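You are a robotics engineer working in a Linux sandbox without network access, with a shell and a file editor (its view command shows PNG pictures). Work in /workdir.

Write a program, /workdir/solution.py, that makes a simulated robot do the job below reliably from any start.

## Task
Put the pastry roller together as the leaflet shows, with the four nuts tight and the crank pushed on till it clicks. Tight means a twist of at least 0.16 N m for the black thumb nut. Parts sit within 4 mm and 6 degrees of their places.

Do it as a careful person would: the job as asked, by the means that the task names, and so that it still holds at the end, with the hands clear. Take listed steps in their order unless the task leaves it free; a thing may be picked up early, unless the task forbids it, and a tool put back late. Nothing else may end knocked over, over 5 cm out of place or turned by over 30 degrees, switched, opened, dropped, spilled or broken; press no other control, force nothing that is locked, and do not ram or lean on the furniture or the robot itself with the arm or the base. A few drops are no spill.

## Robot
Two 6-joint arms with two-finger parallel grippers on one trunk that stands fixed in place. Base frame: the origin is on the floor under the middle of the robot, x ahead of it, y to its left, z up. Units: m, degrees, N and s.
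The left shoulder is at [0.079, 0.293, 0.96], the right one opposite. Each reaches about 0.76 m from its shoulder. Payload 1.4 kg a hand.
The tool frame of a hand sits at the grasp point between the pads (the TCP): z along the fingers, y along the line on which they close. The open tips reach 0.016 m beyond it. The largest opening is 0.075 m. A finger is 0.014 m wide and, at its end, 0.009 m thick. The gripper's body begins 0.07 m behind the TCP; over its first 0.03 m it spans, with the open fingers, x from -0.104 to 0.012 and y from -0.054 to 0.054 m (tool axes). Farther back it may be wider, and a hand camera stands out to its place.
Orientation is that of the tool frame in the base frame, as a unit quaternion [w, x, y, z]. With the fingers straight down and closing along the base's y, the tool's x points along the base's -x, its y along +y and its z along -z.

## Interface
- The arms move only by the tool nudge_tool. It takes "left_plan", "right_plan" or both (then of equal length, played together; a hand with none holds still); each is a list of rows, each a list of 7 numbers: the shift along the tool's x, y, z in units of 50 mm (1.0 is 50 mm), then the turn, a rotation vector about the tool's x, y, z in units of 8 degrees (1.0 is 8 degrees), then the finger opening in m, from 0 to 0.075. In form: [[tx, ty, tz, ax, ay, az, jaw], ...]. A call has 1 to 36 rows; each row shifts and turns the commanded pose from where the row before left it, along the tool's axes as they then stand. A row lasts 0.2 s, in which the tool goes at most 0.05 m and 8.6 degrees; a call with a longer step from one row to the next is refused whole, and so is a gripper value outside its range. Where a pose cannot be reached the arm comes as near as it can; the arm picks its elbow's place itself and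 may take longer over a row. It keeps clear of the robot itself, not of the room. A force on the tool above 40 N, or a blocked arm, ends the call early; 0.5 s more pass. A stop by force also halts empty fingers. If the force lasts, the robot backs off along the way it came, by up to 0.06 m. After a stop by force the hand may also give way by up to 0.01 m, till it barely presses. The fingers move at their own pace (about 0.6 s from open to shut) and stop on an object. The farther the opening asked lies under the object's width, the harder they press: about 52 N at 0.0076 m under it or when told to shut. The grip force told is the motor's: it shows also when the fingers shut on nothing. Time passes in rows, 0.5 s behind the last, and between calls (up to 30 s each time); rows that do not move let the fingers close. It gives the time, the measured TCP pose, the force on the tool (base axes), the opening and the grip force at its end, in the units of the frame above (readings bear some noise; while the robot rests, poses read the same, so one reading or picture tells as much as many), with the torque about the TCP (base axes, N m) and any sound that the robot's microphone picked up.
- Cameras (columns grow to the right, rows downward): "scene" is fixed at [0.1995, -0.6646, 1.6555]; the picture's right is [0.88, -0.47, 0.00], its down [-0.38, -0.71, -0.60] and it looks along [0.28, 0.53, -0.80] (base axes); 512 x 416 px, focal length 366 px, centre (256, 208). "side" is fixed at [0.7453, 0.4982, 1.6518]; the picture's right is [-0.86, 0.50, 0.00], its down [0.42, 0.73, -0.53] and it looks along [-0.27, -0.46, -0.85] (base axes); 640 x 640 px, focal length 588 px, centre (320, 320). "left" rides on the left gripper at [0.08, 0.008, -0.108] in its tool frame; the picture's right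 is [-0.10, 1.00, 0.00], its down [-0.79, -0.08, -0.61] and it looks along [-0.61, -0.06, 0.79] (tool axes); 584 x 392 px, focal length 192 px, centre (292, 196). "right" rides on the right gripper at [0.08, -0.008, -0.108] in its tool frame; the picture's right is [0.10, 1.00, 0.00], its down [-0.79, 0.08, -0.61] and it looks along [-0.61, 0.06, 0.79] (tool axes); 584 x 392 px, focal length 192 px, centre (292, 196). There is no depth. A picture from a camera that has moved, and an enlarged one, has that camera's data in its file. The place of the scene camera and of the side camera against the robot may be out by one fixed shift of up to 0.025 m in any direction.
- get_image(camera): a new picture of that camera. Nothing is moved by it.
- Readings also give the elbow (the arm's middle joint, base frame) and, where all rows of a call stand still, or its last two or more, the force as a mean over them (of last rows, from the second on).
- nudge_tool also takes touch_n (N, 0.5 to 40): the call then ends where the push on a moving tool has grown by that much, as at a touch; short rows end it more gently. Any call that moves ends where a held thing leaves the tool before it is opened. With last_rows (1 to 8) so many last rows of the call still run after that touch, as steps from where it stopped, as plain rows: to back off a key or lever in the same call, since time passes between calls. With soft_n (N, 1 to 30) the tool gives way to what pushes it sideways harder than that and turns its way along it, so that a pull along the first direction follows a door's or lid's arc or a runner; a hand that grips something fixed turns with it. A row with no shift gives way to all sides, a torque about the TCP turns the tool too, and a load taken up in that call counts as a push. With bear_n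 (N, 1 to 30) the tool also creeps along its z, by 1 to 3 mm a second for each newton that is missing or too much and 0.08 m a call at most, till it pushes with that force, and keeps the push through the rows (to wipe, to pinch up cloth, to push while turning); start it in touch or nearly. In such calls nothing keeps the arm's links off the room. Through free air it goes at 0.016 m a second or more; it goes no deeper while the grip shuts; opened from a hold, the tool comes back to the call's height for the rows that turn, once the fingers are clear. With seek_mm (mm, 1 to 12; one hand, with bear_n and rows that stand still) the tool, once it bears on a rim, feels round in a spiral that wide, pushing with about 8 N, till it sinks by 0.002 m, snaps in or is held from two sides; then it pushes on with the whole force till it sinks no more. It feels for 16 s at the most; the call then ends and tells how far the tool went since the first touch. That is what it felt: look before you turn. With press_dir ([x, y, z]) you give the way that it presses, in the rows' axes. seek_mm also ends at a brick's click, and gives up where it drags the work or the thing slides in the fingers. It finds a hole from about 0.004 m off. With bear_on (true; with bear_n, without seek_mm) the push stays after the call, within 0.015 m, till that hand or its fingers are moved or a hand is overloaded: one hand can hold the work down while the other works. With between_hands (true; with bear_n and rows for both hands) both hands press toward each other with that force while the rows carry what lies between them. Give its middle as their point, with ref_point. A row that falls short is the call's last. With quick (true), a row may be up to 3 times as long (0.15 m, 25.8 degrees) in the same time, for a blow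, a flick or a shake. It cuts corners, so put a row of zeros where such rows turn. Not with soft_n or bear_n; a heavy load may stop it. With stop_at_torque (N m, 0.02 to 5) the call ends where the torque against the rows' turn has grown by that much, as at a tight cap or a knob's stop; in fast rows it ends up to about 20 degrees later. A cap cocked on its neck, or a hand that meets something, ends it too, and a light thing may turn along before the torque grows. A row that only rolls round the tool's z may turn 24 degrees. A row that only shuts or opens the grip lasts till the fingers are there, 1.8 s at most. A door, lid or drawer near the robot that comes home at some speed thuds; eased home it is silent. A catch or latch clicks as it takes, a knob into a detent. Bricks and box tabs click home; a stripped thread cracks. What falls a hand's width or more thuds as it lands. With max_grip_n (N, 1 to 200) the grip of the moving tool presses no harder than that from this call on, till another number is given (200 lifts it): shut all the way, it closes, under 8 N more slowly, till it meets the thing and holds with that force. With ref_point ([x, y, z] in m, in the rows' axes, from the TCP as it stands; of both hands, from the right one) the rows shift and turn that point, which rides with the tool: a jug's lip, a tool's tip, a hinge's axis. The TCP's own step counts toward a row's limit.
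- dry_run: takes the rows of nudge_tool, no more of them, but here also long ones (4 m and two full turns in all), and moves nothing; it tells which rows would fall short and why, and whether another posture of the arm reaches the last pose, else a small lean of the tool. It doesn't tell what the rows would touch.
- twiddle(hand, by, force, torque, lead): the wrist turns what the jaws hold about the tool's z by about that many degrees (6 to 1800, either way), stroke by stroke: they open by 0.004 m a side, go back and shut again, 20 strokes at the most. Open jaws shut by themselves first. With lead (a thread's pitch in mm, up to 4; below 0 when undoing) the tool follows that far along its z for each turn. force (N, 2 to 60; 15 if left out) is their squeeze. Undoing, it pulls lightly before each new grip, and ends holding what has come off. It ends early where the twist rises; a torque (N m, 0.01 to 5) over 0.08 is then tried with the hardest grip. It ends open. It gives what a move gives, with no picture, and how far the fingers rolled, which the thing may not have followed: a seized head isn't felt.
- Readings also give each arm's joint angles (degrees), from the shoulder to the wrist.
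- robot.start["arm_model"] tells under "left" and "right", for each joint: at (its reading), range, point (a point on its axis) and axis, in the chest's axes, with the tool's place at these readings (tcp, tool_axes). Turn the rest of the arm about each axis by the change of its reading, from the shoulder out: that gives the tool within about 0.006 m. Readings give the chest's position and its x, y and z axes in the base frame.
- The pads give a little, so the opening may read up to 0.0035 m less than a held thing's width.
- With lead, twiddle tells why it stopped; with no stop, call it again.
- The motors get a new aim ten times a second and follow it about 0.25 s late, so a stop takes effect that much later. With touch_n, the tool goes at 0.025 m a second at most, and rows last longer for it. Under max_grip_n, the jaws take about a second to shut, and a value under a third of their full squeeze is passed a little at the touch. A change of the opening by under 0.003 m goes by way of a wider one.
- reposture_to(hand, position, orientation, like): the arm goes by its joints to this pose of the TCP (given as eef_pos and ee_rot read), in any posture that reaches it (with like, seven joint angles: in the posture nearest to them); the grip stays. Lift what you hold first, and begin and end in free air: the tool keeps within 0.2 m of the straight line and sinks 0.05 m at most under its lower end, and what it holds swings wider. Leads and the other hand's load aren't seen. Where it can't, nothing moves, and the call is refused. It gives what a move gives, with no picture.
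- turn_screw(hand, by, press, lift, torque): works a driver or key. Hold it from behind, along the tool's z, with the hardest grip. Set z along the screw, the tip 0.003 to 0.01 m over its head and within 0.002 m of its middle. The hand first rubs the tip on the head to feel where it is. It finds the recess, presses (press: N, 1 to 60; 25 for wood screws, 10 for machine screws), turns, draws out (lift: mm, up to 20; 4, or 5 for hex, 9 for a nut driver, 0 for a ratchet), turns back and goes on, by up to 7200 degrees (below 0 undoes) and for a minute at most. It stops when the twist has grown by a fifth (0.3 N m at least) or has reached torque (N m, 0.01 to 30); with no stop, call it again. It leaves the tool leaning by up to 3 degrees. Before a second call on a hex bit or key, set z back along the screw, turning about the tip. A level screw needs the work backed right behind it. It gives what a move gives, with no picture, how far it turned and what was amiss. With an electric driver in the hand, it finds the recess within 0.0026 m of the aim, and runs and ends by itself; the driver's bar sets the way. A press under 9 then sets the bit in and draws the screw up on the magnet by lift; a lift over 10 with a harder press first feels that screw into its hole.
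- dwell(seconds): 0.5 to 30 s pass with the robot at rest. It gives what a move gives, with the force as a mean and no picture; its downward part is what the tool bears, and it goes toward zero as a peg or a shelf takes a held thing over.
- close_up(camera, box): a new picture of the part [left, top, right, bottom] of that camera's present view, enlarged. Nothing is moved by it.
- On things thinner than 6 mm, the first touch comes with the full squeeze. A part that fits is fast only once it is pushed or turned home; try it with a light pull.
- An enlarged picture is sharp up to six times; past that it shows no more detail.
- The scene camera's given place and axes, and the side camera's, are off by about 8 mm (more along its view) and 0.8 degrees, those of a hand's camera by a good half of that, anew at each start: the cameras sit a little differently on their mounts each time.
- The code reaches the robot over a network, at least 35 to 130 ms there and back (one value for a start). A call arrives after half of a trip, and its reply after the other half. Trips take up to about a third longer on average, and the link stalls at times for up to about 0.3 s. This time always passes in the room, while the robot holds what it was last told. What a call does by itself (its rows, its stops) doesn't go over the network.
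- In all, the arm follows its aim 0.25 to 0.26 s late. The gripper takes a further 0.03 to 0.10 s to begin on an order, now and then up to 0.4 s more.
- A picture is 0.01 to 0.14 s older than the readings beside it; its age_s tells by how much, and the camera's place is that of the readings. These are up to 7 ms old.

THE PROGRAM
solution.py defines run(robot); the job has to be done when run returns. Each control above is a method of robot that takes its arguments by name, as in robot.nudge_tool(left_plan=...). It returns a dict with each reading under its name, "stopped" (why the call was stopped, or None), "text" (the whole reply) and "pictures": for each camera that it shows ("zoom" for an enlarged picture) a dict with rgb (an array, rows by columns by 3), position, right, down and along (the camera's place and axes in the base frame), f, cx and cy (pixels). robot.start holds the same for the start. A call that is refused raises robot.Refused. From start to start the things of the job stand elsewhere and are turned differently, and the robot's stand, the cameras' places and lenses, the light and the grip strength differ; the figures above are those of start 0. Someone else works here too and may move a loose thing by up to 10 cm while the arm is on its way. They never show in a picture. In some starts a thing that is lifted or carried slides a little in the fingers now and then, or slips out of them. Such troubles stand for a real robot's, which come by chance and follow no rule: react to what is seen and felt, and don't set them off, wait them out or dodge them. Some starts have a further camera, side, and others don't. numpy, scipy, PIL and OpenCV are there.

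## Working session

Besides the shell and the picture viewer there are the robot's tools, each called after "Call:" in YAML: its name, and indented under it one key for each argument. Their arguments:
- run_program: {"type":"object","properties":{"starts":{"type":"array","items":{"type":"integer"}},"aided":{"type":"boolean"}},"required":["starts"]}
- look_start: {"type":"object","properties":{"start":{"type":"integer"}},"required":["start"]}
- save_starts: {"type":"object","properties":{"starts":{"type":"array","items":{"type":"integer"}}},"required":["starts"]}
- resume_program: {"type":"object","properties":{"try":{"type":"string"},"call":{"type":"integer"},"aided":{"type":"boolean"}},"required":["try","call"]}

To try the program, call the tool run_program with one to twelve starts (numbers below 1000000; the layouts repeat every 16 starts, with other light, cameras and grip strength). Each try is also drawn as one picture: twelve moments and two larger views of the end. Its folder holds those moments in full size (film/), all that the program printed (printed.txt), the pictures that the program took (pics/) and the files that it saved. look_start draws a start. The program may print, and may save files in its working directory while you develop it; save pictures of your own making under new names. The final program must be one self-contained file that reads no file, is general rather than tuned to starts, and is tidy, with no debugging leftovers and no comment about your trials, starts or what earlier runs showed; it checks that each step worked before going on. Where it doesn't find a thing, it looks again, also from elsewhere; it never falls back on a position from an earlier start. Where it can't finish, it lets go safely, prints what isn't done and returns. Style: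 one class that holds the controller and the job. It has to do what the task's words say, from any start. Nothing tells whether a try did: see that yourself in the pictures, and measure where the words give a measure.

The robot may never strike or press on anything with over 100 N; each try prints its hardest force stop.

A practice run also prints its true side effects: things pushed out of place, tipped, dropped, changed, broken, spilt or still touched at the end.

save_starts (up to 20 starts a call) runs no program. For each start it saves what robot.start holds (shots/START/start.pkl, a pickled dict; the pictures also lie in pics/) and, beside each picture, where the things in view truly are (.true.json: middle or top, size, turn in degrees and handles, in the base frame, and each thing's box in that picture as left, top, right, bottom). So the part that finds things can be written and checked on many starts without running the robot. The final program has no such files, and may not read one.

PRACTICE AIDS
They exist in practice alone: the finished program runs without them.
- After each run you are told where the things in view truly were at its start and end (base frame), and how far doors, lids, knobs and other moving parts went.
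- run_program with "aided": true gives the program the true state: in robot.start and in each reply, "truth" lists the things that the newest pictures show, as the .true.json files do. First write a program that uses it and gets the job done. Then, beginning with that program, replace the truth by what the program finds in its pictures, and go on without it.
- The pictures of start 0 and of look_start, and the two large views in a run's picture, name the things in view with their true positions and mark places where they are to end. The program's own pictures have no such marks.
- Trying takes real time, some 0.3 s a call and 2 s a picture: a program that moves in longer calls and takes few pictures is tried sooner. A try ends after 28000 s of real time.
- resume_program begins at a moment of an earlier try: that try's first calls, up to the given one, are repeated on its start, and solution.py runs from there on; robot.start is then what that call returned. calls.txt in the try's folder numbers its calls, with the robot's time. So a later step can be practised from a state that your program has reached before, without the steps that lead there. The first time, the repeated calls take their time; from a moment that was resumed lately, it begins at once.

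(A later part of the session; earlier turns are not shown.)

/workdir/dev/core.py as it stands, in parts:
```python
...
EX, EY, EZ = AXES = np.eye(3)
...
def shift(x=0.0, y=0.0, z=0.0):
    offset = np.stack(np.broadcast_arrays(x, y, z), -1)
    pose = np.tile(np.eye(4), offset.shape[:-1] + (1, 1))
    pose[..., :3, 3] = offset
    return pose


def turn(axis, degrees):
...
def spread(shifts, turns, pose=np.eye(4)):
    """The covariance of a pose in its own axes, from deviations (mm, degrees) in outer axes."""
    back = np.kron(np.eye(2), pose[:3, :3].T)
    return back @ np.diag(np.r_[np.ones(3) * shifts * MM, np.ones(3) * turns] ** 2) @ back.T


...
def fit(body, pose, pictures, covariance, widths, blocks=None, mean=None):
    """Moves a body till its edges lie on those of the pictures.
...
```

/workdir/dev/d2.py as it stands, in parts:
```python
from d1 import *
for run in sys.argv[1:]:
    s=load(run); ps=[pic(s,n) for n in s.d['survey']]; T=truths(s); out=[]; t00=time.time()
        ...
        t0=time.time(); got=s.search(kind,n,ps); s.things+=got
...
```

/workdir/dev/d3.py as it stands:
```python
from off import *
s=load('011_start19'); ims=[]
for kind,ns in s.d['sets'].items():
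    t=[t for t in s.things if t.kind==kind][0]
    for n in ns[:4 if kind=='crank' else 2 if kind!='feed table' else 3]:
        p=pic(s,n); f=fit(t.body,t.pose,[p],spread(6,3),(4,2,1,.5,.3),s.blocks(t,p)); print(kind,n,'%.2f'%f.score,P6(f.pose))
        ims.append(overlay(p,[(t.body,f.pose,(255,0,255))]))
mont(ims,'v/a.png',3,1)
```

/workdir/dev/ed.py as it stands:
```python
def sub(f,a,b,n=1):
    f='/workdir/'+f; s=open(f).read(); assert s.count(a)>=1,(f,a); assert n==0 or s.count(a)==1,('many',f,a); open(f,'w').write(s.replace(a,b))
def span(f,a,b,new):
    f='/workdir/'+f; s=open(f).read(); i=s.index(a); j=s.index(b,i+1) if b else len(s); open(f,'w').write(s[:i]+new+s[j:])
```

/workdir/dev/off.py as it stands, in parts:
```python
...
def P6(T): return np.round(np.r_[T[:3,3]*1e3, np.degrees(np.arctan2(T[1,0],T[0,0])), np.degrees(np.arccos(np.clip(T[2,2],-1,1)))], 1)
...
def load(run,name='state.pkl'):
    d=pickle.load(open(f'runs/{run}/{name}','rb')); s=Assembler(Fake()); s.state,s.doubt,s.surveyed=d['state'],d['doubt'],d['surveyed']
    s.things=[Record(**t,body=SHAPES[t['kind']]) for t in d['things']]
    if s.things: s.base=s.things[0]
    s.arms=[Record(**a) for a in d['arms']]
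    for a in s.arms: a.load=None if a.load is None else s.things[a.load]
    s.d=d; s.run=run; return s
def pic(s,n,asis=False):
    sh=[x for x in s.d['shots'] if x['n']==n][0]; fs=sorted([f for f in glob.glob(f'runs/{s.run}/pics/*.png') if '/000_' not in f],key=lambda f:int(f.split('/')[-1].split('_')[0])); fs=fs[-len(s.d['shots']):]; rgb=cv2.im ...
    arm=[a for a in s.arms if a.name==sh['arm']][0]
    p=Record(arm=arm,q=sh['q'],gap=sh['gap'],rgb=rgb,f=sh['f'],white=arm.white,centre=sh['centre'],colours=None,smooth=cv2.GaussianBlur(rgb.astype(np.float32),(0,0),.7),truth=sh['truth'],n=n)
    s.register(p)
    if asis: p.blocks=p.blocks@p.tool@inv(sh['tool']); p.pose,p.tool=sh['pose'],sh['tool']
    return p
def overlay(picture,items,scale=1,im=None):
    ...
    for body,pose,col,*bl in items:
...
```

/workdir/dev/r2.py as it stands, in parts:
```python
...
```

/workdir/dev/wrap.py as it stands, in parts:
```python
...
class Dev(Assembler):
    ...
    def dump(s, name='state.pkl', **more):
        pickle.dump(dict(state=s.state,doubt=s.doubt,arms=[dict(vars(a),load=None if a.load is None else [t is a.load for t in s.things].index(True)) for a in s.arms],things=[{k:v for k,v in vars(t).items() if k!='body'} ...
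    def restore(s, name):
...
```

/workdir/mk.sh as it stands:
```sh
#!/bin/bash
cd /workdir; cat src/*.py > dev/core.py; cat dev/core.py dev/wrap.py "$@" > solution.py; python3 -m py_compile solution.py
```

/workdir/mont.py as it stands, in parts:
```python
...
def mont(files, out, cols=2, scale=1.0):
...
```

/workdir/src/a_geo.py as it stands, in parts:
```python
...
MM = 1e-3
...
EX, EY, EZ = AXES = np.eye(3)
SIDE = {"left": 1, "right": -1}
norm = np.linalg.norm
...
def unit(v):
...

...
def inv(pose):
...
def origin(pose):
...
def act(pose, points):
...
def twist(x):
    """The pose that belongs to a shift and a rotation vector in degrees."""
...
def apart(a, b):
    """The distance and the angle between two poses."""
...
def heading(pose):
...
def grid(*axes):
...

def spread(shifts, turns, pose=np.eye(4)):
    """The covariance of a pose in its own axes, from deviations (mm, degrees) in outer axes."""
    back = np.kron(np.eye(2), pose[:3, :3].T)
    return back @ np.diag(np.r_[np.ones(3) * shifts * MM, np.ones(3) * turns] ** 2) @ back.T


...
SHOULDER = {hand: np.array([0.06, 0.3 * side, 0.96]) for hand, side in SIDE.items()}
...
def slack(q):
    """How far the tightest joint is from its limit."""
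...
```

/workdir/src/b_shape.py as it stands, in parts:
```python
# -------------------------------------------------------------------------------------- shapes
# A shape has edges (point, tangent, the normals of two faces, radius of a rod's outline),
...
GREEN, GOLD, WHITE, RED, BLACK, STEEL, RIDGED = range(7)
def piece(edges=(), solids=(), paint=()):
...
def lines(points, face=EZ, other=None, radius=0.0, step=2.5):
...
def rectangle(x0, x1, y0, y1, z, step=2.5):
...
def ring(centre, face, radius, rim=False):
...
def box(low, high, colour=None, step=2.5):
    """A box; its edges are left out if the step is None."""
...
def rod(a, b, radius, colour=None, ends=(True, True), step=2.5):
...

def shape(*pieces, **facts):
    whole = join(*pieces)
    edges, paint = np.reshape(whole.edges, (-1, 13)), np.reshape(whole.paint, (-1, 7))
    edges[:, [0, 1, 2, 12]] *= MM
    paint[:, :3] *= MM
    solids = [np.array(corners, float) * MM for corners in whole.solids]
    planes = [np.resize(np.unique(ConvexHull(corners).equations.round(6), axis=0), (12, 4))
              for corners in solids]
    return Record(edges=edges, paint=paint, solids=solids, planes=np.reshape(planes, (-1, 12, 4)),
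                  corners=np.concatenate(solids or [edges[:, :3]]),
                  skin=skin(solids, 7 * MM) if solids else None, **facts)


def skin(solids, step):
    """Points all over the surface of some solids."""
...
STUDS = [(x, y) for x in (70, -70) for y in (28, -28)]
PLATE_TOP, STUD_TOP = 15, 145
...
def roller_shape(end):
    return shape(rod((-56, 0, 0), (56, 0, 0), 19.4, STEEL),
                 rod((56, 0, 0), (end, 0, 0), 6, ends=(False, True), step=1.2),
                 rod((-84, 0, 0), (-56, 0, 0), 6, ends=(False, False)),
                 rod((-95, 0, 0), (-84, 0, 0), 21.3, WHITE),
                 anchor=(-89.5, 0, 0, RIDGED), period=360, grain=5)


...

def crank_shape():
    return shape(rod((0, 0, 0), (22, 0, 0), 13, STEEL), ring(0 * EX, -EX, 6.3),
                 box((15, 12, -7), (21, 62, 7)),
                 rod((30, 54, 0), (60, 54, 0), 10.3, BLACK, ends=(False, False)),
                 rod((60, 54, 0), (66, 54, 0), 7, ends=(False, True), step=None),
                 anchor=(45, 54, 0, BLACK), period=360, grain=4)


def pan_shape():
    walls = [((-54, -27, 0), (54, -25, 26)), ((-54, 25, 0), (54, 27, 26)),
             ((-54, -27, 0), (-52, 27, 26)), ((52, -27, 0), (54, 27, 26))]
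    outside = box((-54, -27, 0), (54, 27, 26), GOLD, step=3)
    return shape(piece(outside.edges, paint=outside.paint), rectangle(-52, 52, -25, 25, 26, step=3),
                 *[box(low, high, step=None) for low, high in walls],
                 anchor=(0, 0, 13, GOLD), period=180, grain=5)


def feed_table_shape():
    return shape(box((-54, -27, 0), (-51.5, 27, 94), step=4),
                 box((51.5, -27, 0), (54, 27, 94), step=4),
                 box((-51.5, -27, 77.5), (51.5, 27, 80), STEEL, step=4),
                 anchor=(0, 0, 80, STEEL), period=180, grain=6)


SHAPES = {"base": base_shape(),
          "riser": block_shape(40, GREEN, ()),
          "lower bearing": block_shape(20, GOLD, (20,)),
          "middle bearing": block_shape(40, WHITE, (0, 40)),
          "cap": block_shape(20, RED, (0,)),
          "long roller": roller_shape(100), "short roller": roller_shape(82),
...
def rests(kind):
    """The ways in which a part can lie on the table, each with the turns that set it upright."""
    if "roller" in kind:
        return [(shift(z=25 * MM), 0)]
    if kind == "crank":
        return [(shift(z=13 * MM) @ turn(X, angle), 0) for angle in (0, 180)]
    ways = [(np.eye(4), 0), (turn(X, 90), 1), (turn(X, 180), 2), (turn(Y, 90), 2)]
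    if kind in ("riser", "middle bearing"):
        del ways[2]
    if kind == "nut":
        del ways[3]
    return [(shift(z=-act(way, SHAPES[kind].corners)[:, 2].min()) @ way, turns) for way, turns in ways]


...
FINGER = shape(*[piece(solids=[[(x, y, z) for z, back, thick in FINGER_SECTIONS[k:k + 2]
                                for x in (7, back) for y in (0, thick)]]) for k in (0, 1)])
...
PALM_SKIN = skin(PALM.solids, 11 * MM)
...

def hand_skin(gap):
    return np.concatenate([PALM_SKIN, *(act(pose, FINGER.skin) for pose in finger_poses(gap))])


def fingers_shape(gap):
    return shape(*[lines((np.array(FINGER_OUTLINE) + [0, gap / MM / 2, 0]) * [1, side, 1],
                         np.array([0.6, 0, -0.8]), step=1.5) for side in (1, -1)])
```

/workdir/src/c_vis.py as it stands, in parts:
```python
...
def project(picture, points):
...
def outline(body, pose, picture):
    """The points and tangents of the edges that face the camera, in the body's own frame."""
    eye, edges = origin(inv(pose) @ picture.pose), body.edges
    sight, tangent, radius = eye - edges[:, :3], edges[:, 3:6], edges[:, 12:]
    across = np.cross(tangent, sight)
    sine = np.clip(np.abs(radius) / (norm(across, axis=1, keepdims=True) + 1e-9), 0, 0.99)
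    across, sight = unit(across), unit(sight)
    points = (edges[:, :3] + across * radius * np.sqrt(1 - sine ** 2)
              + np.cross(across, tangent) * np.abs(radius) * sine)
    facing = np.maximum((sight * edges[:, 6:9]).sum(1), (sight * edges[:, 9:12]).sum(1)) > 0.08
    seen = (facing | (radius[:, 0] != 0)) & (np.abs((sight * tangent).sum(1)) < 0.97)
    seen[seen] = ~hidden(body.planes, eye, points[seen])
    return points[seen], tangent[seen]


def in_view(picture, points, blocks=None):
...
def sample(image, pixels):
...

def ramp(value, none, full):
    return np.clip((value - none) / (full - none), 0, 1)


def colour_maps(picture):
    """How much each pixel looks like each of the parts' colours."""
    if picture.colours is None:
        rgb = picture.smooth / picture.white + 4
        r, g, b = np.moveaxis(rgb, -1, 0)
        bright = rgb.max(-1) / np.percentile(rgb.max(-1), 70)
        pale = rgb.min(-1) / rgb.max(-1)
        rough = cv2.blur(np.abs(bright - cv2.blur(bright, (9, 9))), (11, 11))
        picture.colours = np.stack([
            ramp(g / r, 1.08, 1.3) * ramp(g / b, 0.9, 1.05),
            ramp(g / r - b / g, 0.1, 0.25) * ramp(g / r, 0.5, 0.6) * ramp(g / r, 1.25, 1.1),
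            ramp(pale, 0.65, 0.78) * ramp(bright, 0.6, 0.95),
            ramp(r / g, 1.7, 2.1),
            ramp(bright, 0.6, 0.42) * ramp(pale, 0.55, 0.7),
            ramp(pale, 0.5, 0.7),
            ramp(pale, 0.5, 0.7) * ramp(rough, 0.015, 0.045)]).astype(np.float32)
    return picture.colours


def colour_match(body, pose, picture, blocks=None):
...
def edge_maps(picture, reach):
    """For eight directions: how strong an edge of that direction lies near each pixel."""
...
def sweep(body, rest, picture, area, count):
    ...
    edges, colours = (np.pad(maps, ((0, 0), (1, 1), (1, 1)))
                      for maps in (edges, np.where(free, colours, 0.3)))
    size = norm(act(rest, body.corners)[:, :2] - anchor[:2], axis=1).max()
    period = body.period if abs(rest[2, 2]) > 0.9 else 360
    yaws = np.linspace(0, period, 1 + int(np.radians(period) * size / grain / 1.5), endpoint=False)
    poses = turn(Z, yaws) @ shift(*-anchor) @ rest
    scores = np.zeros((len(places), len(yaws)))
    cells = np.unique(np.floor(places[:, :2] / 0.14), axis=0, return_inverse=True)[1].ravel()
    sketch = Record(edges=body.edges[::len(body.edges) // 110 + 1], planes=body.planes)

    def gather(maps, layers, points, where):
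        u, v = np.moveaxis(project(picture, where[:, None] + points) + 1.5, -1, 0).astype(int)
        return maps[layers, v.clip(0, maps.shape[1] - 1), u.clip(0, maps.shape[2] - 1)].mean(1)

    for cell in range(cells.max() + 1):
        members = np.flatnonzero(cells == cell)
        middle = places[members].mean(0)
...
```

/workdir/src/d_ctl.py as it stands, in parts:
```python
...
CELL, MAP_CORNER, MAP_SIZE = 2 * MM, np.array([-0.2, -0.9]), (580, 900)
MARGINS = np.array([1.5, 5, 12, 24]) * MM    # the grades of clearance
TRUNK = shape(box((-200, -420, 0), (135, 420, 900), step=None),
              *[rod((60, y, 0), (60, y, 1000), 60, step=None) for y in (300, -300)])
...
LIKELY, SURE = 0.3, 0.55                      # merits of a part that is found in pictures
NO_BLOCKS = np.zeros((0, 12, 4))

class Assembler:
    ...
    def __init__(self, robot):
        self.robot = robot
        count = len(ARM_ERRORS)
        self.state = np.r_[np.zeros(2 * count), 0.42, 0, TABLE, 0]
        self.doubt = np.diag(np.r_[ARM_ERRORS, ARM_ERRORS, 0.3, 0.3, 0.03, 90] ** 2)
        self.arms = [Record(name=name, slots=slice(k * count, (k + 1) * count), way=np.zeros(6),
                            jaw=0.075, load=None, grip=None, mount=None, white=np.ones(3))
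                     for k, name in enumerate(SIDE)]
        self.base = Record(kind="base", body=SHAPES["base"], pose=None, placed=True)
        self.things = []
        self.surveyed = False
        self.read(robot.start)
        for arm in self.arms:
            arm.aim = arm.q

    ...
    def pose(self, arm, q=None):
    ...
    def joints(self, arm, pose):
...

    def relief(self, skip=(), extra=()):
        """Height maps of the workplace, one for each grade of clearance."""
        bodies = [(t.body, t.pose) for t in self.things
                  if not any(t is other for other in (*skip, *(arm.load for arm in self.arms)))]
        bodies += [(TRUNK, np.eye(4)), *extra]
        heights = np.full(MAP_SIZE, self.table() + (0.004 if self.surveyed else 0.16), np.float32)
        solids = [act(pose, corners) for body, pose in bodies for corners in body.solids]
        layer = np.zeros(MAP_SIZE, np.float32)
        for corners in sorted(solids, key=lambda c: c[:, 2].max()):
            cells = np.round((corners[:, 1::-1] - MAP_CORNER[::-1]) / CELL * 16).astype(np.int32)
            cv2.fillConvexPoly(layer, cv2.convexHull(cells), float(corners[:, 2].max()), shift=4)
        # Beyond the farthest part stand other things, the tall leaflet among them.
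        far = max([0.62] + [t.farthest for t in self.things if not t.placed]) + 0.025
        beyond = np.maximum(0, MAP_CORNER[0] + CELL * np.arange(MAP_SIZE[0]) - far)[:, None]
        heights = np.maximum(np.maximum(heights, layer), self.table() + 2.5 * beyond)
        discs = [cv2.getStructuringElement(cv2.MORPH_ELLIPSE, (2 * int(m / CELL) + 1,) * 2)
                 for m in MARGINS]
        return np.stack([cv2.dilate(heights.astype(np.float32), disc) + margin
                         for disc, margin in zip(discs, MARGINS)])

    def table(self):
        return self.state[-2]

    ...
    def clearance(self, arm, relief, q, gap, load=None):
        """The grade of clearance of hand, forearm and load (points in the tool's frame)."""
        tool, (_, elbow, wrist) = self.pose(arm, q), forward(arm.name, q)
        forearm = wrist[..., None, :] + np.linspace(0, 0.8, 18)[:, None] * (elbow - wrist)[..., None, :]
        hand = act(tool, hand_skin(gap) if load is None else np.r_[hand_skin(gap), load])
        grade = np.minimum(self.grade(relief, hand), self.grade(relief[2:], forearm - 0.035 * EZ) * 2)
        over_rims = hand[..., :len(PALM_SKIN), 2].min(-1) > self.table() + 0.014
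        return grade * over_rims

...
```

View /workdir/v/a.png

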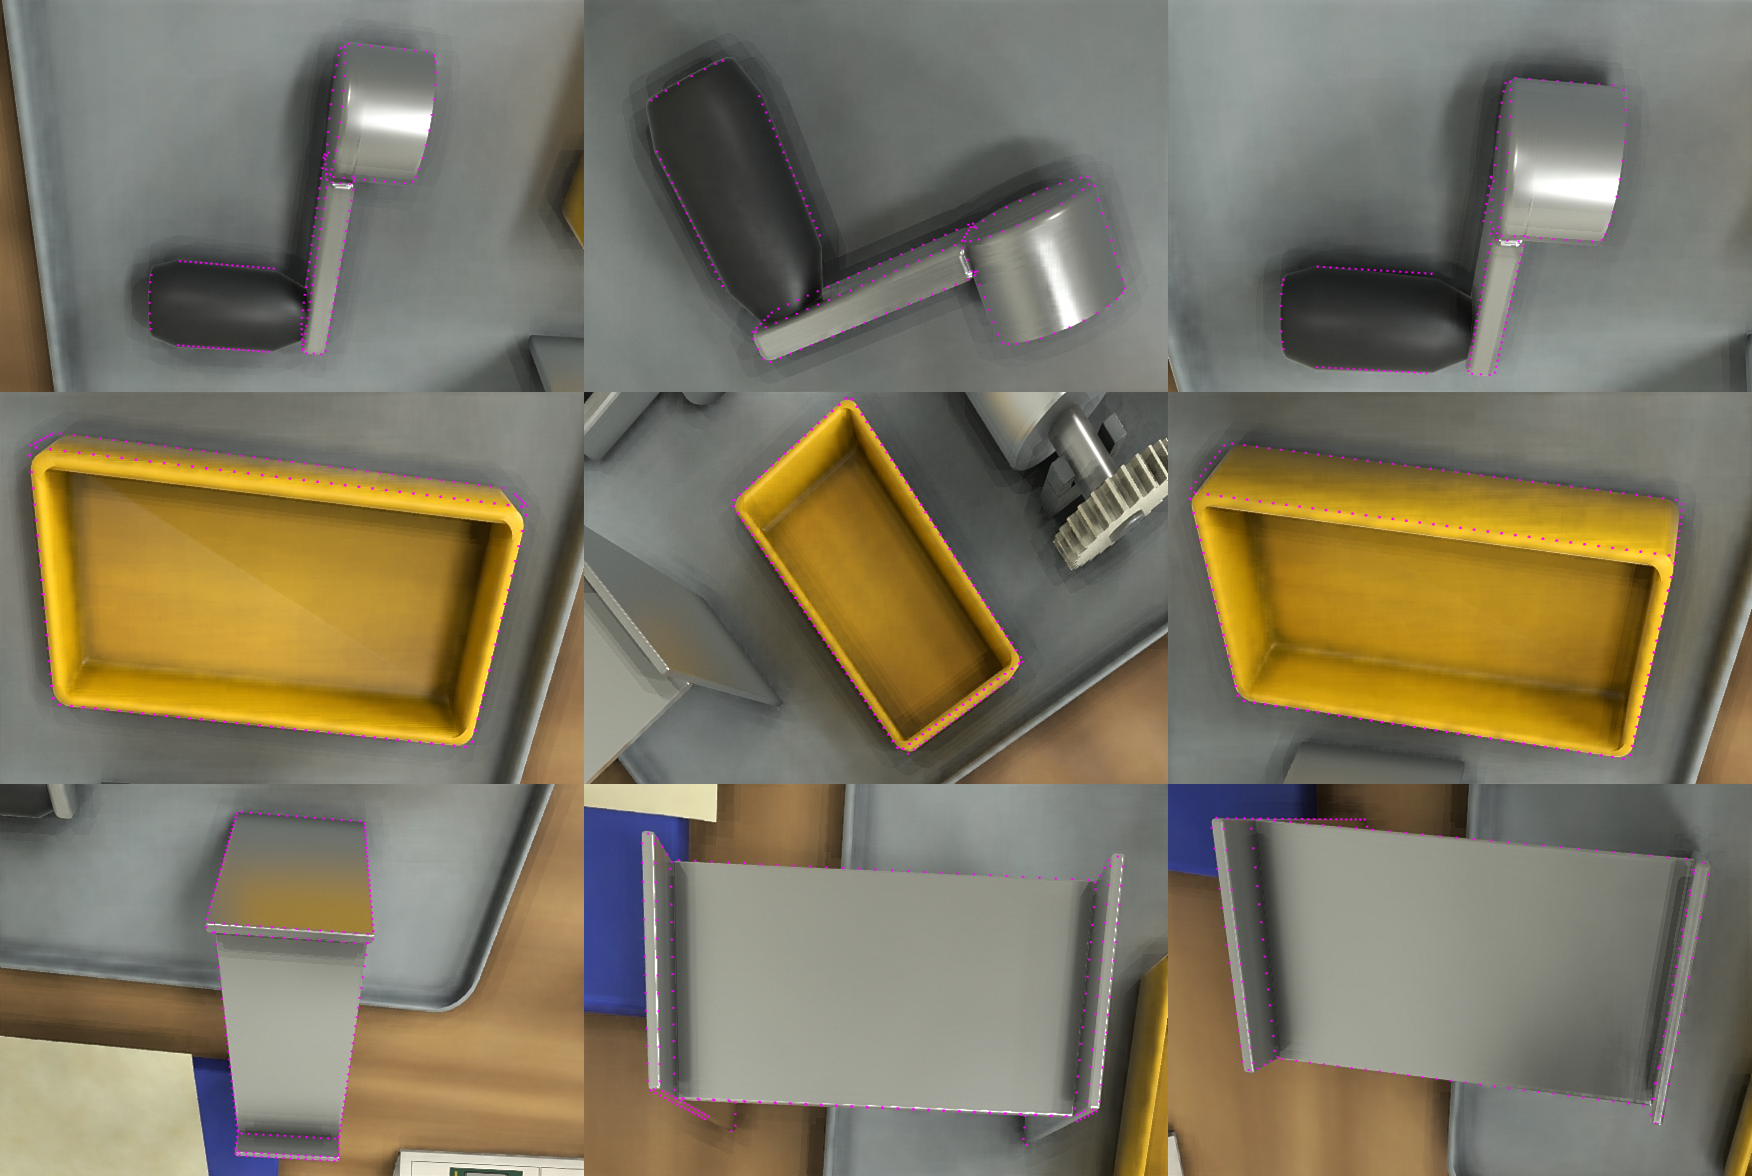

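```bash
cd /workdir && cat > /tmp/e.py <<'EOF'
import sys; sys.path.insert(0,'/workdir/dev')
from ed import *
span('src/b_shape.py','def crank_shape','SHAPES = ','''def crank_shape():
    barrel = [lines([(22, 50, 0), (30, 50, 0)], np.zeros(3), radius=r) for r in (9, -9)]
    return shape(rod((0, 0, 0), (20, 0, 0), 12.8, STEEL), ring(0 * EX, -EX, 6.3),
                 box((14, 11, -8), (20, 58, 8)),
                 rod((30, 50, 0), (58, 50, 0), 11, BLACK, ends=(False, False), step=1.5),
                 rod((20, 50, 0), (65, 50, 0), 8, ends=(False, True), step=None),
                 anchor=(44, 50, 0, BLACK), period=360, grain=4)


def pan_shape():
    walls = [((-54, -27, 0), (54, -24, 25.5)), ((-54, 24, 0), (54, 27, 25.5)),
             ((-54, -27, 0), (-51, 27, 25.5)), ((51, -27, 0), (54, 27, 25.5))]
    outside = box((-53.8, -26.8, 0), (53.8, 26.8, 25.5), GOLD, step=3)
    return shape(piece(outside.edges, paint=outside.paint), rectangle(-51, 51, -24, 24, 26, step=3),
                 *[box(low, high, step=None) for low, high in walls],
                 anchor=(0, 0, 13, GOLD), period=180, grain=5)


def feed_table_shape():
    return shape(box((-54, -27, 0), (-51, 27, 94), step=4), box((51, -27, 0), (54, 27, 94), step=4),
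                 box((-51, -27, 76), (51, 27, 79), STEEL, step=4),
                 anchor=(0, 0, 79, STEEL), period=180, grain=6)


''')
sub('src/b_shape.py','''    barrel = [lines([(22, 50, 0), (30, 50, 0)], np.zeros(3), radius=r) for r in (9, -9)]
''','')
sub('src/b_shape.py','21.3, WHITE','20.8, WHITE')
EOF
python3 /tmp/e.py; ./mk.sh dev/r2.py; python3 dev/d3.py;  export OMP_NUM_THREADS=1; (python3 dev/d2.py 009_start{17,18,19,20,21,22} & python3 dev/d2.py 009_start{23,25,28,29,30,31}; wait) | sed 's/cap.*| pan/pan/; s/| middl.*| short/| short/'
```

```text
crank 2 0.53 [ 441.  -504.   758.9  -88.9    7.1]
crank 4 0.56 [ 442.2 -502.4  758.6  -88.9    6.3]
crank 6 0.56 [ 442.3 -504.   757.5  -89.5    5.2]
crank 8 0.54 [ 441.1 -503.9  759.7  -89.     5.4]
feed table 10 0.73 [ 548.5 -421.4  742.4    2.3    2. ]
feed table 12 0.63 [ 547.4 -421.8  743.3    2.5    2.3]
feed table 14 0.70 [ 547.6 -422.7  744.6    2.2    2.6]
pan 16 0.43 [ 438.  -402.6  740.5   89.6    3.9]
pan 18 0.39 [ 436.2 -402.8  743.9   91.6    6.1]
short roller 22 0.73 [ 354.5 -465.   769.2  -89.8    0.2]
short roller 24 0.67 [ 355.1 -462.2  770.6  -89.7    1. ]
start17 38s pan 2s 0.66(8) | short 15s 0.65(5) 0.60(4) | crank 8s 0.61(999) | nut 2s 0.56(7) 0.52(5) 0.46(8) 0.42(273) | feed  6s 0.60(2)
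start23 51s pan 2s 0.61(5) | short 25s 0.55(8) 0.49(8) | crank 9s 0.51(999) | nut 2s 0.56(9) 0.56(133) 0.51(5) 0.47(3) | feed  5s 0.56(5)
start18 52s pan 1s 0.63(3) | short 15s 0.65(3) 0.63(6) | crank 8s 0.58(999) | nut 3s 0.53(12) 0.49(9) 0.40(89) 0.40(5) | feed  6s 0.61(3)
start25 63s pan 2s 0.68(3) | short 31s 0.52(3) 0.49(3) | crank 11s 0.53(999) | nut 2s 0.55(11) 0.49(7) 0.44(5) 0.42(82) | feed  7s 0.61(3)
start19 45s pan 3s 0.63(3) | short 18s 0.62(4) 0.58(7) | crank 6s 0.59(999) | nut 3s 0.58(7) 0.55(7) 0.54(3) 0.51(141) | feed  6s 0.55(2)
start28 60s pan 2s 0.63(4) | short 26s 0.57(5) 0.52(4) | crank 5s 0.56(999) | nut 2s 0.55(8) 0.53(8) 0.50(5) 0.50(113) | feed  5s 0.58(4)
start20 57s pan 3s 0.72(4) | short 26s 0.56(5) 0.53(3) | crank 11s 0.50(999) | nut 2s 0.59(10) 0.58(254) 0.57(9) 0.52(12) | feed  9s 0.54(6)
start29 53s pan 3s 0.67(2) | short 19s 0.58(6) 0.56(6) | crank 11s 0.50(999) | nut 2s 0.58(7) 0.54(6) 0.51(162) 0.46(5) | feed  9s 0.61(2)
start21 42s pan 2s 0.62(4) | short 16s 0.64(7) 0.61(8) | crank 8s 0.59(999) | nut 3s 0.63(8) 0.56(6) 0.52(122) 0.41(3) | feed  6s 0.56(4)
start22 53s pan 2s 0.68(5) | short 25s 0.60(5) 0.52(5) | crank 10s 0.56(999) | nut 2s 0.67(9) 0.67(7) 0.66(10) 0.47(231) | feed  7s 0.65(5)
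start30 68s pan 5s 0.54(4) | short 25s 0.41(2) 0.41(1) | crank 10s 0.46(999) | nut 2s 0.45(146) 0.44(5) 0.41(5) 0.41(5) | feed  8s 0.50(4)
start31 50s pan 2s 0.56(5) | short 22s 0.56(6) 0.53(2) | crank 9s 0.53(999) | nut 2s 0.55(10) 0.55(9) 0.45(4) 0.43(225) | feed  5s 0.58(3)
```

```bash
cd /workdir && cat > dev/d5.py <<'EOF'
from off import *
s=load('011_start19'); ims=[]
t=[t for t in s.things if t.kind=='pan'][0]
for n in s.d['sets']['pan']:
    p=pic(s,n); P=shift(.435,-.4035,.7455)@turn(Z,90)
    f=fit(t.body,P,[p],spread(np.array([3,3,2]),np.array([.5,.5,1])),(2,1,.5,.3)); print(n,'%.2f'%f.score,P6(f.pose))
    ims.append(overlay(p,[(t.body,f.pose,(255,0,255))]))
mont(ims,'v/a.png',3,1)
EOF
python3 dev/d5.py
```

```text
16 0.54 [ 435.2 -403.5  744.9   90.     0.2]
18 0.51 [ 433.7 -401.5  746.6   90.2    0.4]
20 0.46 [ 436.3 -404.8  744.7   89.7    1.2]
```

View /workdir/v/a.png

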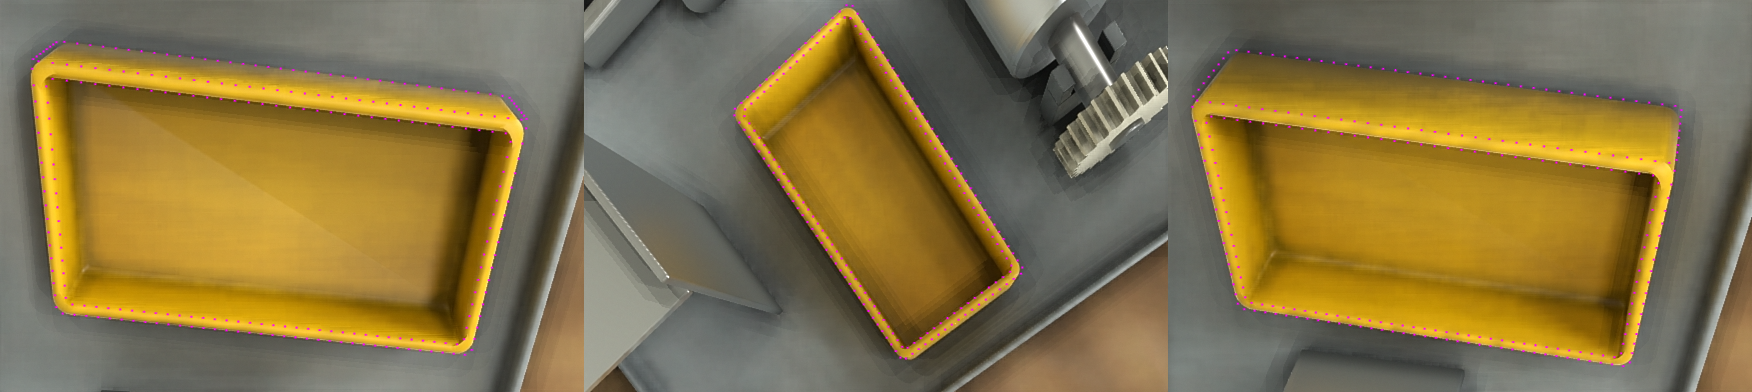

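```bash
cd /workdir && cat > /tmp/e.py <<'EOF'
import sys; sys.path.insert(0,'/workdir/dev')
from ed import *
# geometry
span('src/a_geo.py','def spread(','# ----------------------------------------------------------------------------------','''def spread(shifts, turns, pose=np.eye(4), pivot=np.zeros(3)):
    """The covariance of a pose in its own axes, from deviations (mm, degrees) in outer axes."""
    back = np.kron(np.eye(2), pose[:3, :3].T)
    back[:3, 3:] = np.radians(np.cross(pivot, pose[:3, :3]).T)
    return back @ np.diag(np.r_[np.ones(3) * shifts * MM, np.ones(3) * turns] ** 2) @ back.T


def ramp(value, none, full):
    return np.clip((value - none) / (full - none), 0, 1)


''')
span('src/c_vis.py','def ramp(','def colour_maps','''def locate(body, pose, picture, covariance, blocks):
    """The best of several fits that begin as far around the pose as its covariance suggests."""
    best, deviations = None, np.linalg.cholesky(covariance).T
    for step in np.r_[np.zeros((1, 6)), deviations, -deviations]:
        if best and norm(act(twist(step), body.corners) - body.corners, axis=1).max() < 2.5 * MM:
            continue
        found = fit(body, pose @ twist(step), [picture], covariance, (3.5, 2, 1.2, 0.7, 0.45),
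                    blocks, pose)
        if best is None or found.score > best.score + 0.01:
            best = found
    best.merit = best.score * (0.5 + 0.5 * colour_match(body, best.pose, picture, blocks))
    return best


''')
sub('src/c_vis.py','''    facing = np.maximum((sight * edges[:, 6:9]).sum(1), (sight * edges[:, 9:12]).sum(1)) > 0.08
''','''    faces = (sight[:, None] * edges[:, 6:12].reshape(-1, 2, 3)).sum(2)
    facing = (faces.max(1) > 0.08) & (faces.min(1) < (0.1 if body.rounded else 2))
''')
sub('src/c_vis.py','Record(edges=body.edges[::len(body.edges) // 110 + 1], planes=body.planes)','Record(**{**vars(body), "edges": body.edges[::len(body.edges) // 110 + 1]})')
sub('src/b_shape.py','def shape(*pieces, **facts):','def shape(*pieces, rounded=False, **facts):')
sub('src/b_shape.py','if solids else None, **facts)','if solids else None, rounded=rounded, **facts)')
sub('src/b_shape.py','''    return shape(piece(outside.edges, paint=outside.paint), rectangle(-51, 51, -24, 24, 26, step=3),
                 *[box(low, high, step=None) for low, high in walls],
                 anchor=(0, 0, 13, GOLD), period=180, grain=5)''','''    rim = np.array([(-51, -24, 25), (51, -24, 25), (51, 24, 25), (-51, 24, 25), (-51, -24, 25)])
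    return shape(piece(outside.edges, paint=outside.paint),
                 *[lines([a, b], EZ, np.cross(EZ, unit(b - a))) for a, b in zip(rim, rim[1:])],
                 *[box(low, high, step=None) for low, high in walls],
                 rounded=True, anchor=(0, 0, 13, GOLD), period=180, grain=5)''')
sub('src/b_shape.py','box((-53.8, -26.8, 0), (53.8, 26.8, 25.5), GOLD, step=3)','box((-53.8, -26.8, 0.5), (53.8, 26.8, 25), GOLD)')
sub('src/b_shape.py','for angle in (0, 180)]','for angle in (-5, 185)]')
span('src/b_shape.py','def hand_skin','def fingers_shape','''def hand_skin(gap):
    shut = np.r_[PALM_SKIN, FINGER.skin, FINGER.skin * [1, -1, 1]]
    sides = np.repeat([0, 0.5, -0.5], [len(PALM_SKIN), len(FINGER.skin), len(FINGER.skin)])
    return shut + np.multiply.outer(gap, np.outer(sides, EY))


''')
open('/workdir/src/b_shape.py','a').write('''# ------------------------------------------------------------------------------ holds and seats

PAD = 9 * MM                                 # from the TCP to the middle of the finger tips


def block_grips(height):
    return [(X, 22, grid([0], (0, 14, -14, 28, -28), sorted({8, 12, height - 8, height - 5}))),
            (Z, height, grid([0], (15, -15, 31, -31), [height / 2]))]


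# How a part can be held: its axis along which the fingers close, its width there, and where.
GRIPS = {"riser": block_grips(40), "middle bearing": block_grips(40),
         "lower bearing": block_grips(20), "cap": block_grips(20),
         "long roller": [(Y, 38.8, grid((-3, 12, -18), [0], [0]))],
         "short roller": [(Y, 38.8, grid((-3, 12, -18), [0], [0]))],
         "nut": [(Y, 27.6, grid([0], [0], (8, 11.5)))],
         "pan": [(Y, 54, grid((0, 20, -20), [0], (10, 16))),
                 (Y, 3, grid((0, 20, -20), (25.5, -25.5), [16]))],
         "feed table": [(Y, 54, grid((0, 20, -20), [0], [77]))],
         "crank": [(Y, 25.6, grid((7, 10), [0], [0])), (X, 6, grid([17], (24, 30), (2, -2))),
                   (Y, 22, grid([42], [50], [0]))]}


def holds(kind):
    """All poses of the tool in a part's frame that hold it, with their widths and costs."""
    poses, widths, costs = [], [], []
    for axis, width, points in GRIPS[kind]:
        points = np.stack(points, 1) * MM
        index, flip, pitch = grid(np.arange(len(points)), (0, 180), np.arange(0, 360, 7.5))
        frame = (turn(Z, 90), np.eye(4), turn(X, 90))[axis]
        poses.append(shift(*points[index].T) @ frame @ turn(Z, flip) @ turn(Y, pitch) @ shift(z=-PAD))
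        widths.append(np.full(len(index), width * MM))
        costs.append(norm((points[index] - SHAPES[kind].skin.mean(0))[:, :2], axis=1) / 0.015)
    return Record(poses=np.concatenate(poses), widths=np.concatenate(widths),
                  costs=np.concatenate(costs))


def spins(kind):
    """The turns of a round part in its own frame that leave it as it is."""
    if "roller" in kind:
        return turn(X, np.arange(0, 360, 7.5))
    return turn(Z, np.arange(0, 360, 15) if kind == "nut" else [0])


def seat(kind, x, y, z):
    """A part's place on the base (mm): all its poses there, and how it gets in."""
    poses, drops, way_in = spins(kind), [0], 0.03 * EZ
    if kind in ("riser", "lower bearing", "middle bearing", "cap"):
        poses, drops = turn(Z, [0, 180]), np.arange(0, min(33, 132 - z), 4)
    if kind in ("pan", "feed table"):
        poses = turn(Z, [0, 180])
    elif kind == "crank":
        poses, way_in = turn(X, np.arange(-180, 1, 7.5)), 0.032 * EX
    else:
        way_in = (STUD_TOP + (18 if "roller" in kind else 8) - z) * MM * EZ
    index, drop = grid(np.arange(len(poses)), np.array(drops) * MM)
    return Record(kind=kind, pose=shift(x * MM, y * MM, z * MM), drops=drop, way_in=way_in,
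                  poses=shift(x * MM, y * MM, z * MM + drop) @ poses[index])


LEAFLET = [*[seat(kind, x, 0, z) for kind, z in (("riser", 15), ("lower bearing", 55)) for x in (70, -70)],
           seat("long roller", 0, 0, 75), *[seat("middle bearing", x, 0, 75) for x in (70, -70)],
           seat("short roller", 0, 0, 115), *[seat("cap", x, 0, 115) for x in (70, -70)],
           *[seat("nut", x, y, 135) for x, y in STUDS],
           seat("pan", 0, 78, 15), seat("feed table", 0, -77.7, 15), seat("crank", 84, 0, 75)]


''')
# controller
span('src/d_ctl.py','    def relief(','    def table(','''    def relief(self, floor=0.004, extra=()):
        """Height maps of the workplace, one for each grade of clearance."""
        standing = [t for t in self.things if not any(t is arm.load for arm in self.arms)]
        bodies = [(t.body, t.pose) for t in standing] + [(TRUNK, np.eye(4)), *extra]
        solids = [act(pose, corners) for body, pose in bodies for corners in body.solids]
        heights = np.zeros(MAP_SIZE, np.float32)
        for corners in sorted(solids, key=lambda c: c[:, 2].max()):
            cells = np.round((corners[:, 1::-1] - MAP_CORNER[::-1]) / CELL * 16).astype(np.int32)
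            cv2.fillConvexPoly(heights, cv2.convexHull(cells), float(corners[:, 2].max()), shift=4)
        # Beyond the farthest part stand other things, the tall leaflet among them.
        self.far = max([self.far] + [act(t.pose, t.body.corners)[:, 0].max() for t in standing])
        beyond = MAP_CORNER[0] + CELL * np.arange(MAP_SIZE[0])[:, None] - self.far - 0.025
        heights = np.maximum(heights, self.table() + np.maximum(
            floor if self.surveyed else 0.16, np.where(beyond > 0, 2.5 * beyond, -1)))
        discs = [cv2.getStructuringElement(cv2.MORPH_ELLIPSE, (2 * int(m / CELL) + 1,) * 2)
                 for m in MARGINS]
        return np.stack([cv2.dilate(heights.astype(np.float32), disc) + margin
                         for disc, margin in zip(discs, MARGINS)])

''')
sub('src/d_ctl.py','        self.surveyed = False\n','        self.surveyed, self.far, self.level = False, 0.62, None\n')
sub('src/d_ctl.py','''        hand = act(tool, hand_skin(gap) if load is None else np.r_[hand_skin(gap), load])
''','''        hand = act(tool, hand_skin(gap) if load is None else np.r_[hand_skin(gap), load])
''')
open('/workdir/src/e_plan.py','w').write('''
    # -------------------------------------------------------------------------------- planning

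    def rate(self, arm, tools, gaps, floors, costs, relief, way_in, extra=0.0):
        """Adds to the costs of some tool poses what their reach and clearance are worth.

        Poses that are blocked, out of reach or dearer than the best one by the extra cost infinity.
        """
        size = tools.shape[:-2]
        gaps, floors, costs = (np.broadcast_to(a, size).ravel() for a in (gaps, floors, costs))
        tools, rated = tools.reshape(-1, 4, 4), np.full(len(costs), np.inf)
        tips = tools[:, 2] @ [0, 0, 16 * MM, 1] - np.abs(tools[:, 2, 0]) * 7 * MM - np.abs(
            tools[:, 2, 1]) * (gaps / 2 + 5 * MM)
        live = np.flatnonzero(np.isfinite(costs) & (tools[:, 2, 2] < -0.5) & (tips > floors + 2.4 * MM))
        if not len(live):
            return rated.reshape(size)
        q = self.joints(arm, np.stack([tools[live], shift(*way_in) @ tools[live]]))
        room = np.minimum(slack(q), (q[..., 2] - 28) / 2).min(0)
        costs = costs[live] + 4 * ramp(room, 14, 2) + np.arccos(-tools[live, 2, 2]) ** 2 * 5
        order = [k for k in np.argsort(costs) if room[k] > 2][:3000]
        for first in range(0, len(order), 50):
            batch = order[first:first + 50]
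            if costs[batch[0]] > rated.min() + extra:
                break
            grades = self.clearance(arm, relief, q[0, batch], gaps[live[batch]])
            rated[live[batch]] = costs[batch] + np.array([np.inf, 7, 2, 0.6, 0])[grades]
        return rated.reshape(size)

    def rate_places(self, arm, kind, places, hold, relief, costs=0.0, extra=9.0):
        """The cost of putting a part to each of the places (rows) with each hold (columns)."""
        floors = act(places.poses, SHAPES[kind].corners)[..., 2].min(1)
        return self.rate(arm, places.poses[:, None] @ hold.poses, hold.widths + 9 * MM, floors[:, None],
                         places.costs[:, None] + costs, relief, places.way_in, extra)

    def plan_pick(self, arm, thing, places):
        """The cheapest grasp by which the arm can take a thing and put it to one of the places."""
        hold, relief = holds(thing.kind), self.relief(floor=-1)
        poses = thing.pose @ spins(thing.kind)
        usable = (poses[:, None] @ hold.poses)[..., 2, 2].min(0) < -0.5
        hold = Record(**{key: value[usable] for key, value in vars(hold).items()})
        onward = self.rate_places(arm, thing.kind, places, hold, relief, hold.costs).min(0)
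        # A far part may have to be taken askew; the closing fingers then turn it.
        askew = len(poses) == 1 and thing.kind not in ("feed table", "crank")
        spin, index, yaw, roll, room = grid(
            np.arange(len(poses)), np.flatnonzero(np.isfinite(onward)),
            (0, 15, -15, 30, -30, 45, -45) if askew else [0],
            (0, 8, -8, 16, -16, 24, -24) if askew or thing.kind == "nut" else [0], (12 * MM, 20 * MM))
        if not len(index):
            return Record(cost=np.inf)
        pads = poses[spin] @ hold.poses[index] @ shift(z=PAD)
        centres = shift(*origin(pads).T)
        tilts = twist(np.c_[np.zeros((len(roll), 3)), unit(np.cross(EZ, pads[:, :3, 1])) * roll[:, None]])
        tools = centres @ turn(Z, yaw) @ tilts @ inv(centres) @ pads @ shift(z=-PAD)
        gaps = np.minimum(0.075, hold.widths[index] / np.cos(np.radians(yaw)) + room
                          + 0.02 * np.abs(np.tan(np.radians(yaw)) + np.sin(np.radians(np.abs(roll)))
                                          * np.sign(yaw + 0.5)))
        costs = self.rate(arm, tools, gaps, act(thing.pose, thing.body.corners)[:, 2].min(),
                          onward[index] + np.abs(yaw) / 5 + np.abs(roll) / 2 - room / 0.008,
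                          relief, HOVER)
        k = costs.argmin()
        return Record(cost=costs[k], arm=arm, thing=thing, offset=inv(thing.pose) @ tools[k],
                      gap=gaps[k], width=hold.widths[index[k]], skew=abs(yaw[k]) + abs(roll[k]),
                      grip=inv(spins(thing.kind)[spin[k]] @ hold.poses[index[k]]))

    def plan_place(self, arm, places):
        """The index of the cheapest of the places for what the arm holds, or None."""
        hold = Record(poses=inv(arm.grip)[None], widths=np.array([arm.width]))
        costs = self.rate_places(arm, arm.load.kind, places, hold, self.relief(floor=-1), extra=0)
        return costs.argmin() if np.isfinite(costs.min()) else None

    def places_of(self, seat):
        return Record(poses=self.base.pose @ seat.poses, costs=seat.drops / 0.005,
                      way_in=self.base.pose[:3, :3] @ seat.way_in)

    def stands(self, thing, places):
        """Free places on the table from which a thing is a step nearer to its places."""
        kind, body, relief = thing.kind, thing.body, self.relief(floor=-1)
        ways = rests(kind)
        present = min(ways, key=lambda way: apart(way[0], turn(Z, heading(way[0]) - heading(
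            thing.pose)) @ thing.pose)[1])[1]
        rest, turns = max((way for way in ways if way[1] < max(present, 1)), key=lambda way: way[1])
        x, y, yaw = grid(np.arange(0.22, 0.6, 0.02), np.arange(-0.5, 0.5, 0.02),
                         np.arange(0, 360, 22.5) if kind != "nut" or turns else [0])
        poses = shift(x, y, self.table()) @ turn(Z, yaw) @ rest
        points = act(poses, body.skin[::max(1, len(body.skin) // 60)])
        i, j = np.moveaxis(np.round((points[..., :2] - MAP_CORNER) / CELL).astype(int), -1, 0)
        free = (self.level[i, j] & (relief[2, i, j] < self.table())).all(1)
        costs = 2 * (relief[3, i, j] > self.table()).any(1) + sum(
            3 * ramp(norm(origin(poses - shift(*SHOULDER[hand]))[:, :2], axis=1), 0.38, 0.62) ** 2
            * (1 + 2 * (np.sign(origin(places.poses[0])[1]) == side)) for hand, side in SIDE.items())
        chosen = [k for k in np.argsort(costs) if free[k]][:360:3 if len(set(yaw)) > 1 else 9]
        poses, costs = poses[chosen], costs[chosen]
        if not turns and len(poses):
            hold, onward = holds(kind), []
            for arm in self.arms:
                upright = hold.poses[:, 2, 2] < -0.6
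                few = Record(poses=hold.poses[upright], widths=hold.widths[upright] + 8 * MM)
                ahead = self.rate_places(arm, kind, places, few, relief, hold.costs[upright]).min(0)
                takes = Record(poses=(poses[:, None] @ spins(kind)[::2]).reshape(-1, 4, 4), way_in=HOVER)
                takes.costs = np.zeros(len(takes.poses))
                onward.append(self.rate_places(arm, kind, takes, few, relief, ahead)
                              .reshape(len(poses), -1).min(1))
            costs = costs + np.min(onward, 0)
        chosen = np.argsort(costs)[:40]
        poses = (poses[chosen, None] @ spins(kind)).reshape(-1, 4, 4)
        return Record(poses=poses, costs=np.repeat(costs[chosen], len(spins(kind))), way_in=HOVER)

    def map_level_ground(self, pictures):
        """Marks where, among the parts, the pictures show a plain surface."""
        step = 2
        x, y = grid(*(corner + CELL * np.arange(0, size, step) for corner, size in zip(MAP_CORNER, MAP_SIZE)))
        points, rough = np.c_[x, y, np.full(len(x), self.table() + 0.005)], []
        size = (MAP_SIZE[0] // step, MAP_SIZE[1] // step)
        for picture in pictures:
            seen = in_view(picture, points).reshape(size)
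            edges = sample(edge_maps(picture, 1).max(0), project(picture, points).reshape(*size, 2))
            rough.append(np.where(seen, cv2.dilate(edges, np.ones((5, 5))), 1))
        level = cv2.resize((np.min(rough, 0) < 0.5).astype(np.uint8), MAP_SIZE[::-1])
        among, cells = np.zeros_like(level), []
        for thing in self.things:
            corners = act(thing.pose, thing.body.corners)[:, 1::-1]
            cells.append(np.round((corners - MAP_CORNER[::-1]) / CELL).astype(np.int32))
            if thing.kind in ("riser", "lower bearing", "middle bearing", "cap", "nut"):
                cv2.fillConvexPoly(level, cv2.convexHull(cells[-1]), 1)
                cv2.polylines(level, [cv2.convexHull(cells[-1])], True, 1, 12)
        cv2.fillConvexPoly(among, cv2.convexHull(np.concatenate(cells)), 1)
        self.level = (level & cv2.dilate(among, np.ones((21, 21)))) > 0
''')
sub('src/d_ctl.py','NO_BLOCKS = ','HOVER = 0.045 * EZ                           # from where a lying part is approached\nNO_BLOCKS = ')
sub('dev/off.py',"s.d=d; s.run=run; return s","""for a in s.arms:
        if not hasattr(a,'f'): a.f=[x['f'] for x in d['shots'] if x['arm']==a.name][0]; a.size=(584,392)
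    s.far=d.get('far',.62); s.level=d.get('level')
    s.d=d; s.run=run; return s
def surveyed(run):
    s=load(run); s.things=[Record(**t,body=SHAPES[t['kind']]) for t in pickle.load(open(f'runs/{run}/things.pkl','rb'))]; s.base=s.things[0]; s.surveyed=True
    for t in sorted([t for t in s.things if t.kind=='short roller'],key=lambda t:t.pose[0,3])[:1]: t.kind='long roller'; t.body=SHAPES[t.kind]
    s.map_level_ground([pic(s,n) for n in s.d['survey']]); return s""")
sub('dev/wrap.py',"surveyed=s.surveyed,**more","surveyed=s.surveyed,far=s.far,level=s.level,**more")
sub('dev/wrap.py',"d['doubt'],d['surveyed']","d['doubt'],d['surveyed']; s.far=d.get('far',.62); s.level=d.get('level')")
EOF
python3 /tmp/e.py; ./mk.sh dev/r2.py; python3 dev/d5.py; cat > dev/p0.py <<'EOF'
from off import *
ims=[]
for run in sys.argv[1:]:
    t0=time.time(); s=surveyed(run); r=s.relief(); print(time.time()-t0)
    im=np.zeros(MAP_SIZE+(3,),np.uint8); im[s.level]=(0,120,0); im[r[0]>s.table()+.012]=(200,200,200)
    ims.append(im[160:500,100:800])
mont(ims,'v/a.png',2,1)
EOF
python3 dev/p0.py 009_start{19,17,28,30}
```

```text
16 0.56 [ 435.5 -404.9  743.8   89.9    0.1]
18 0.61 [ 433.8 -401.8  746.9   90.2    0.1]
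20 0.72 [ 435.7 -404.6  746.1   89.8    0.8]
1.275195598602295
1.1170217990875244
1.0824697017669678
0.988126277923584
```

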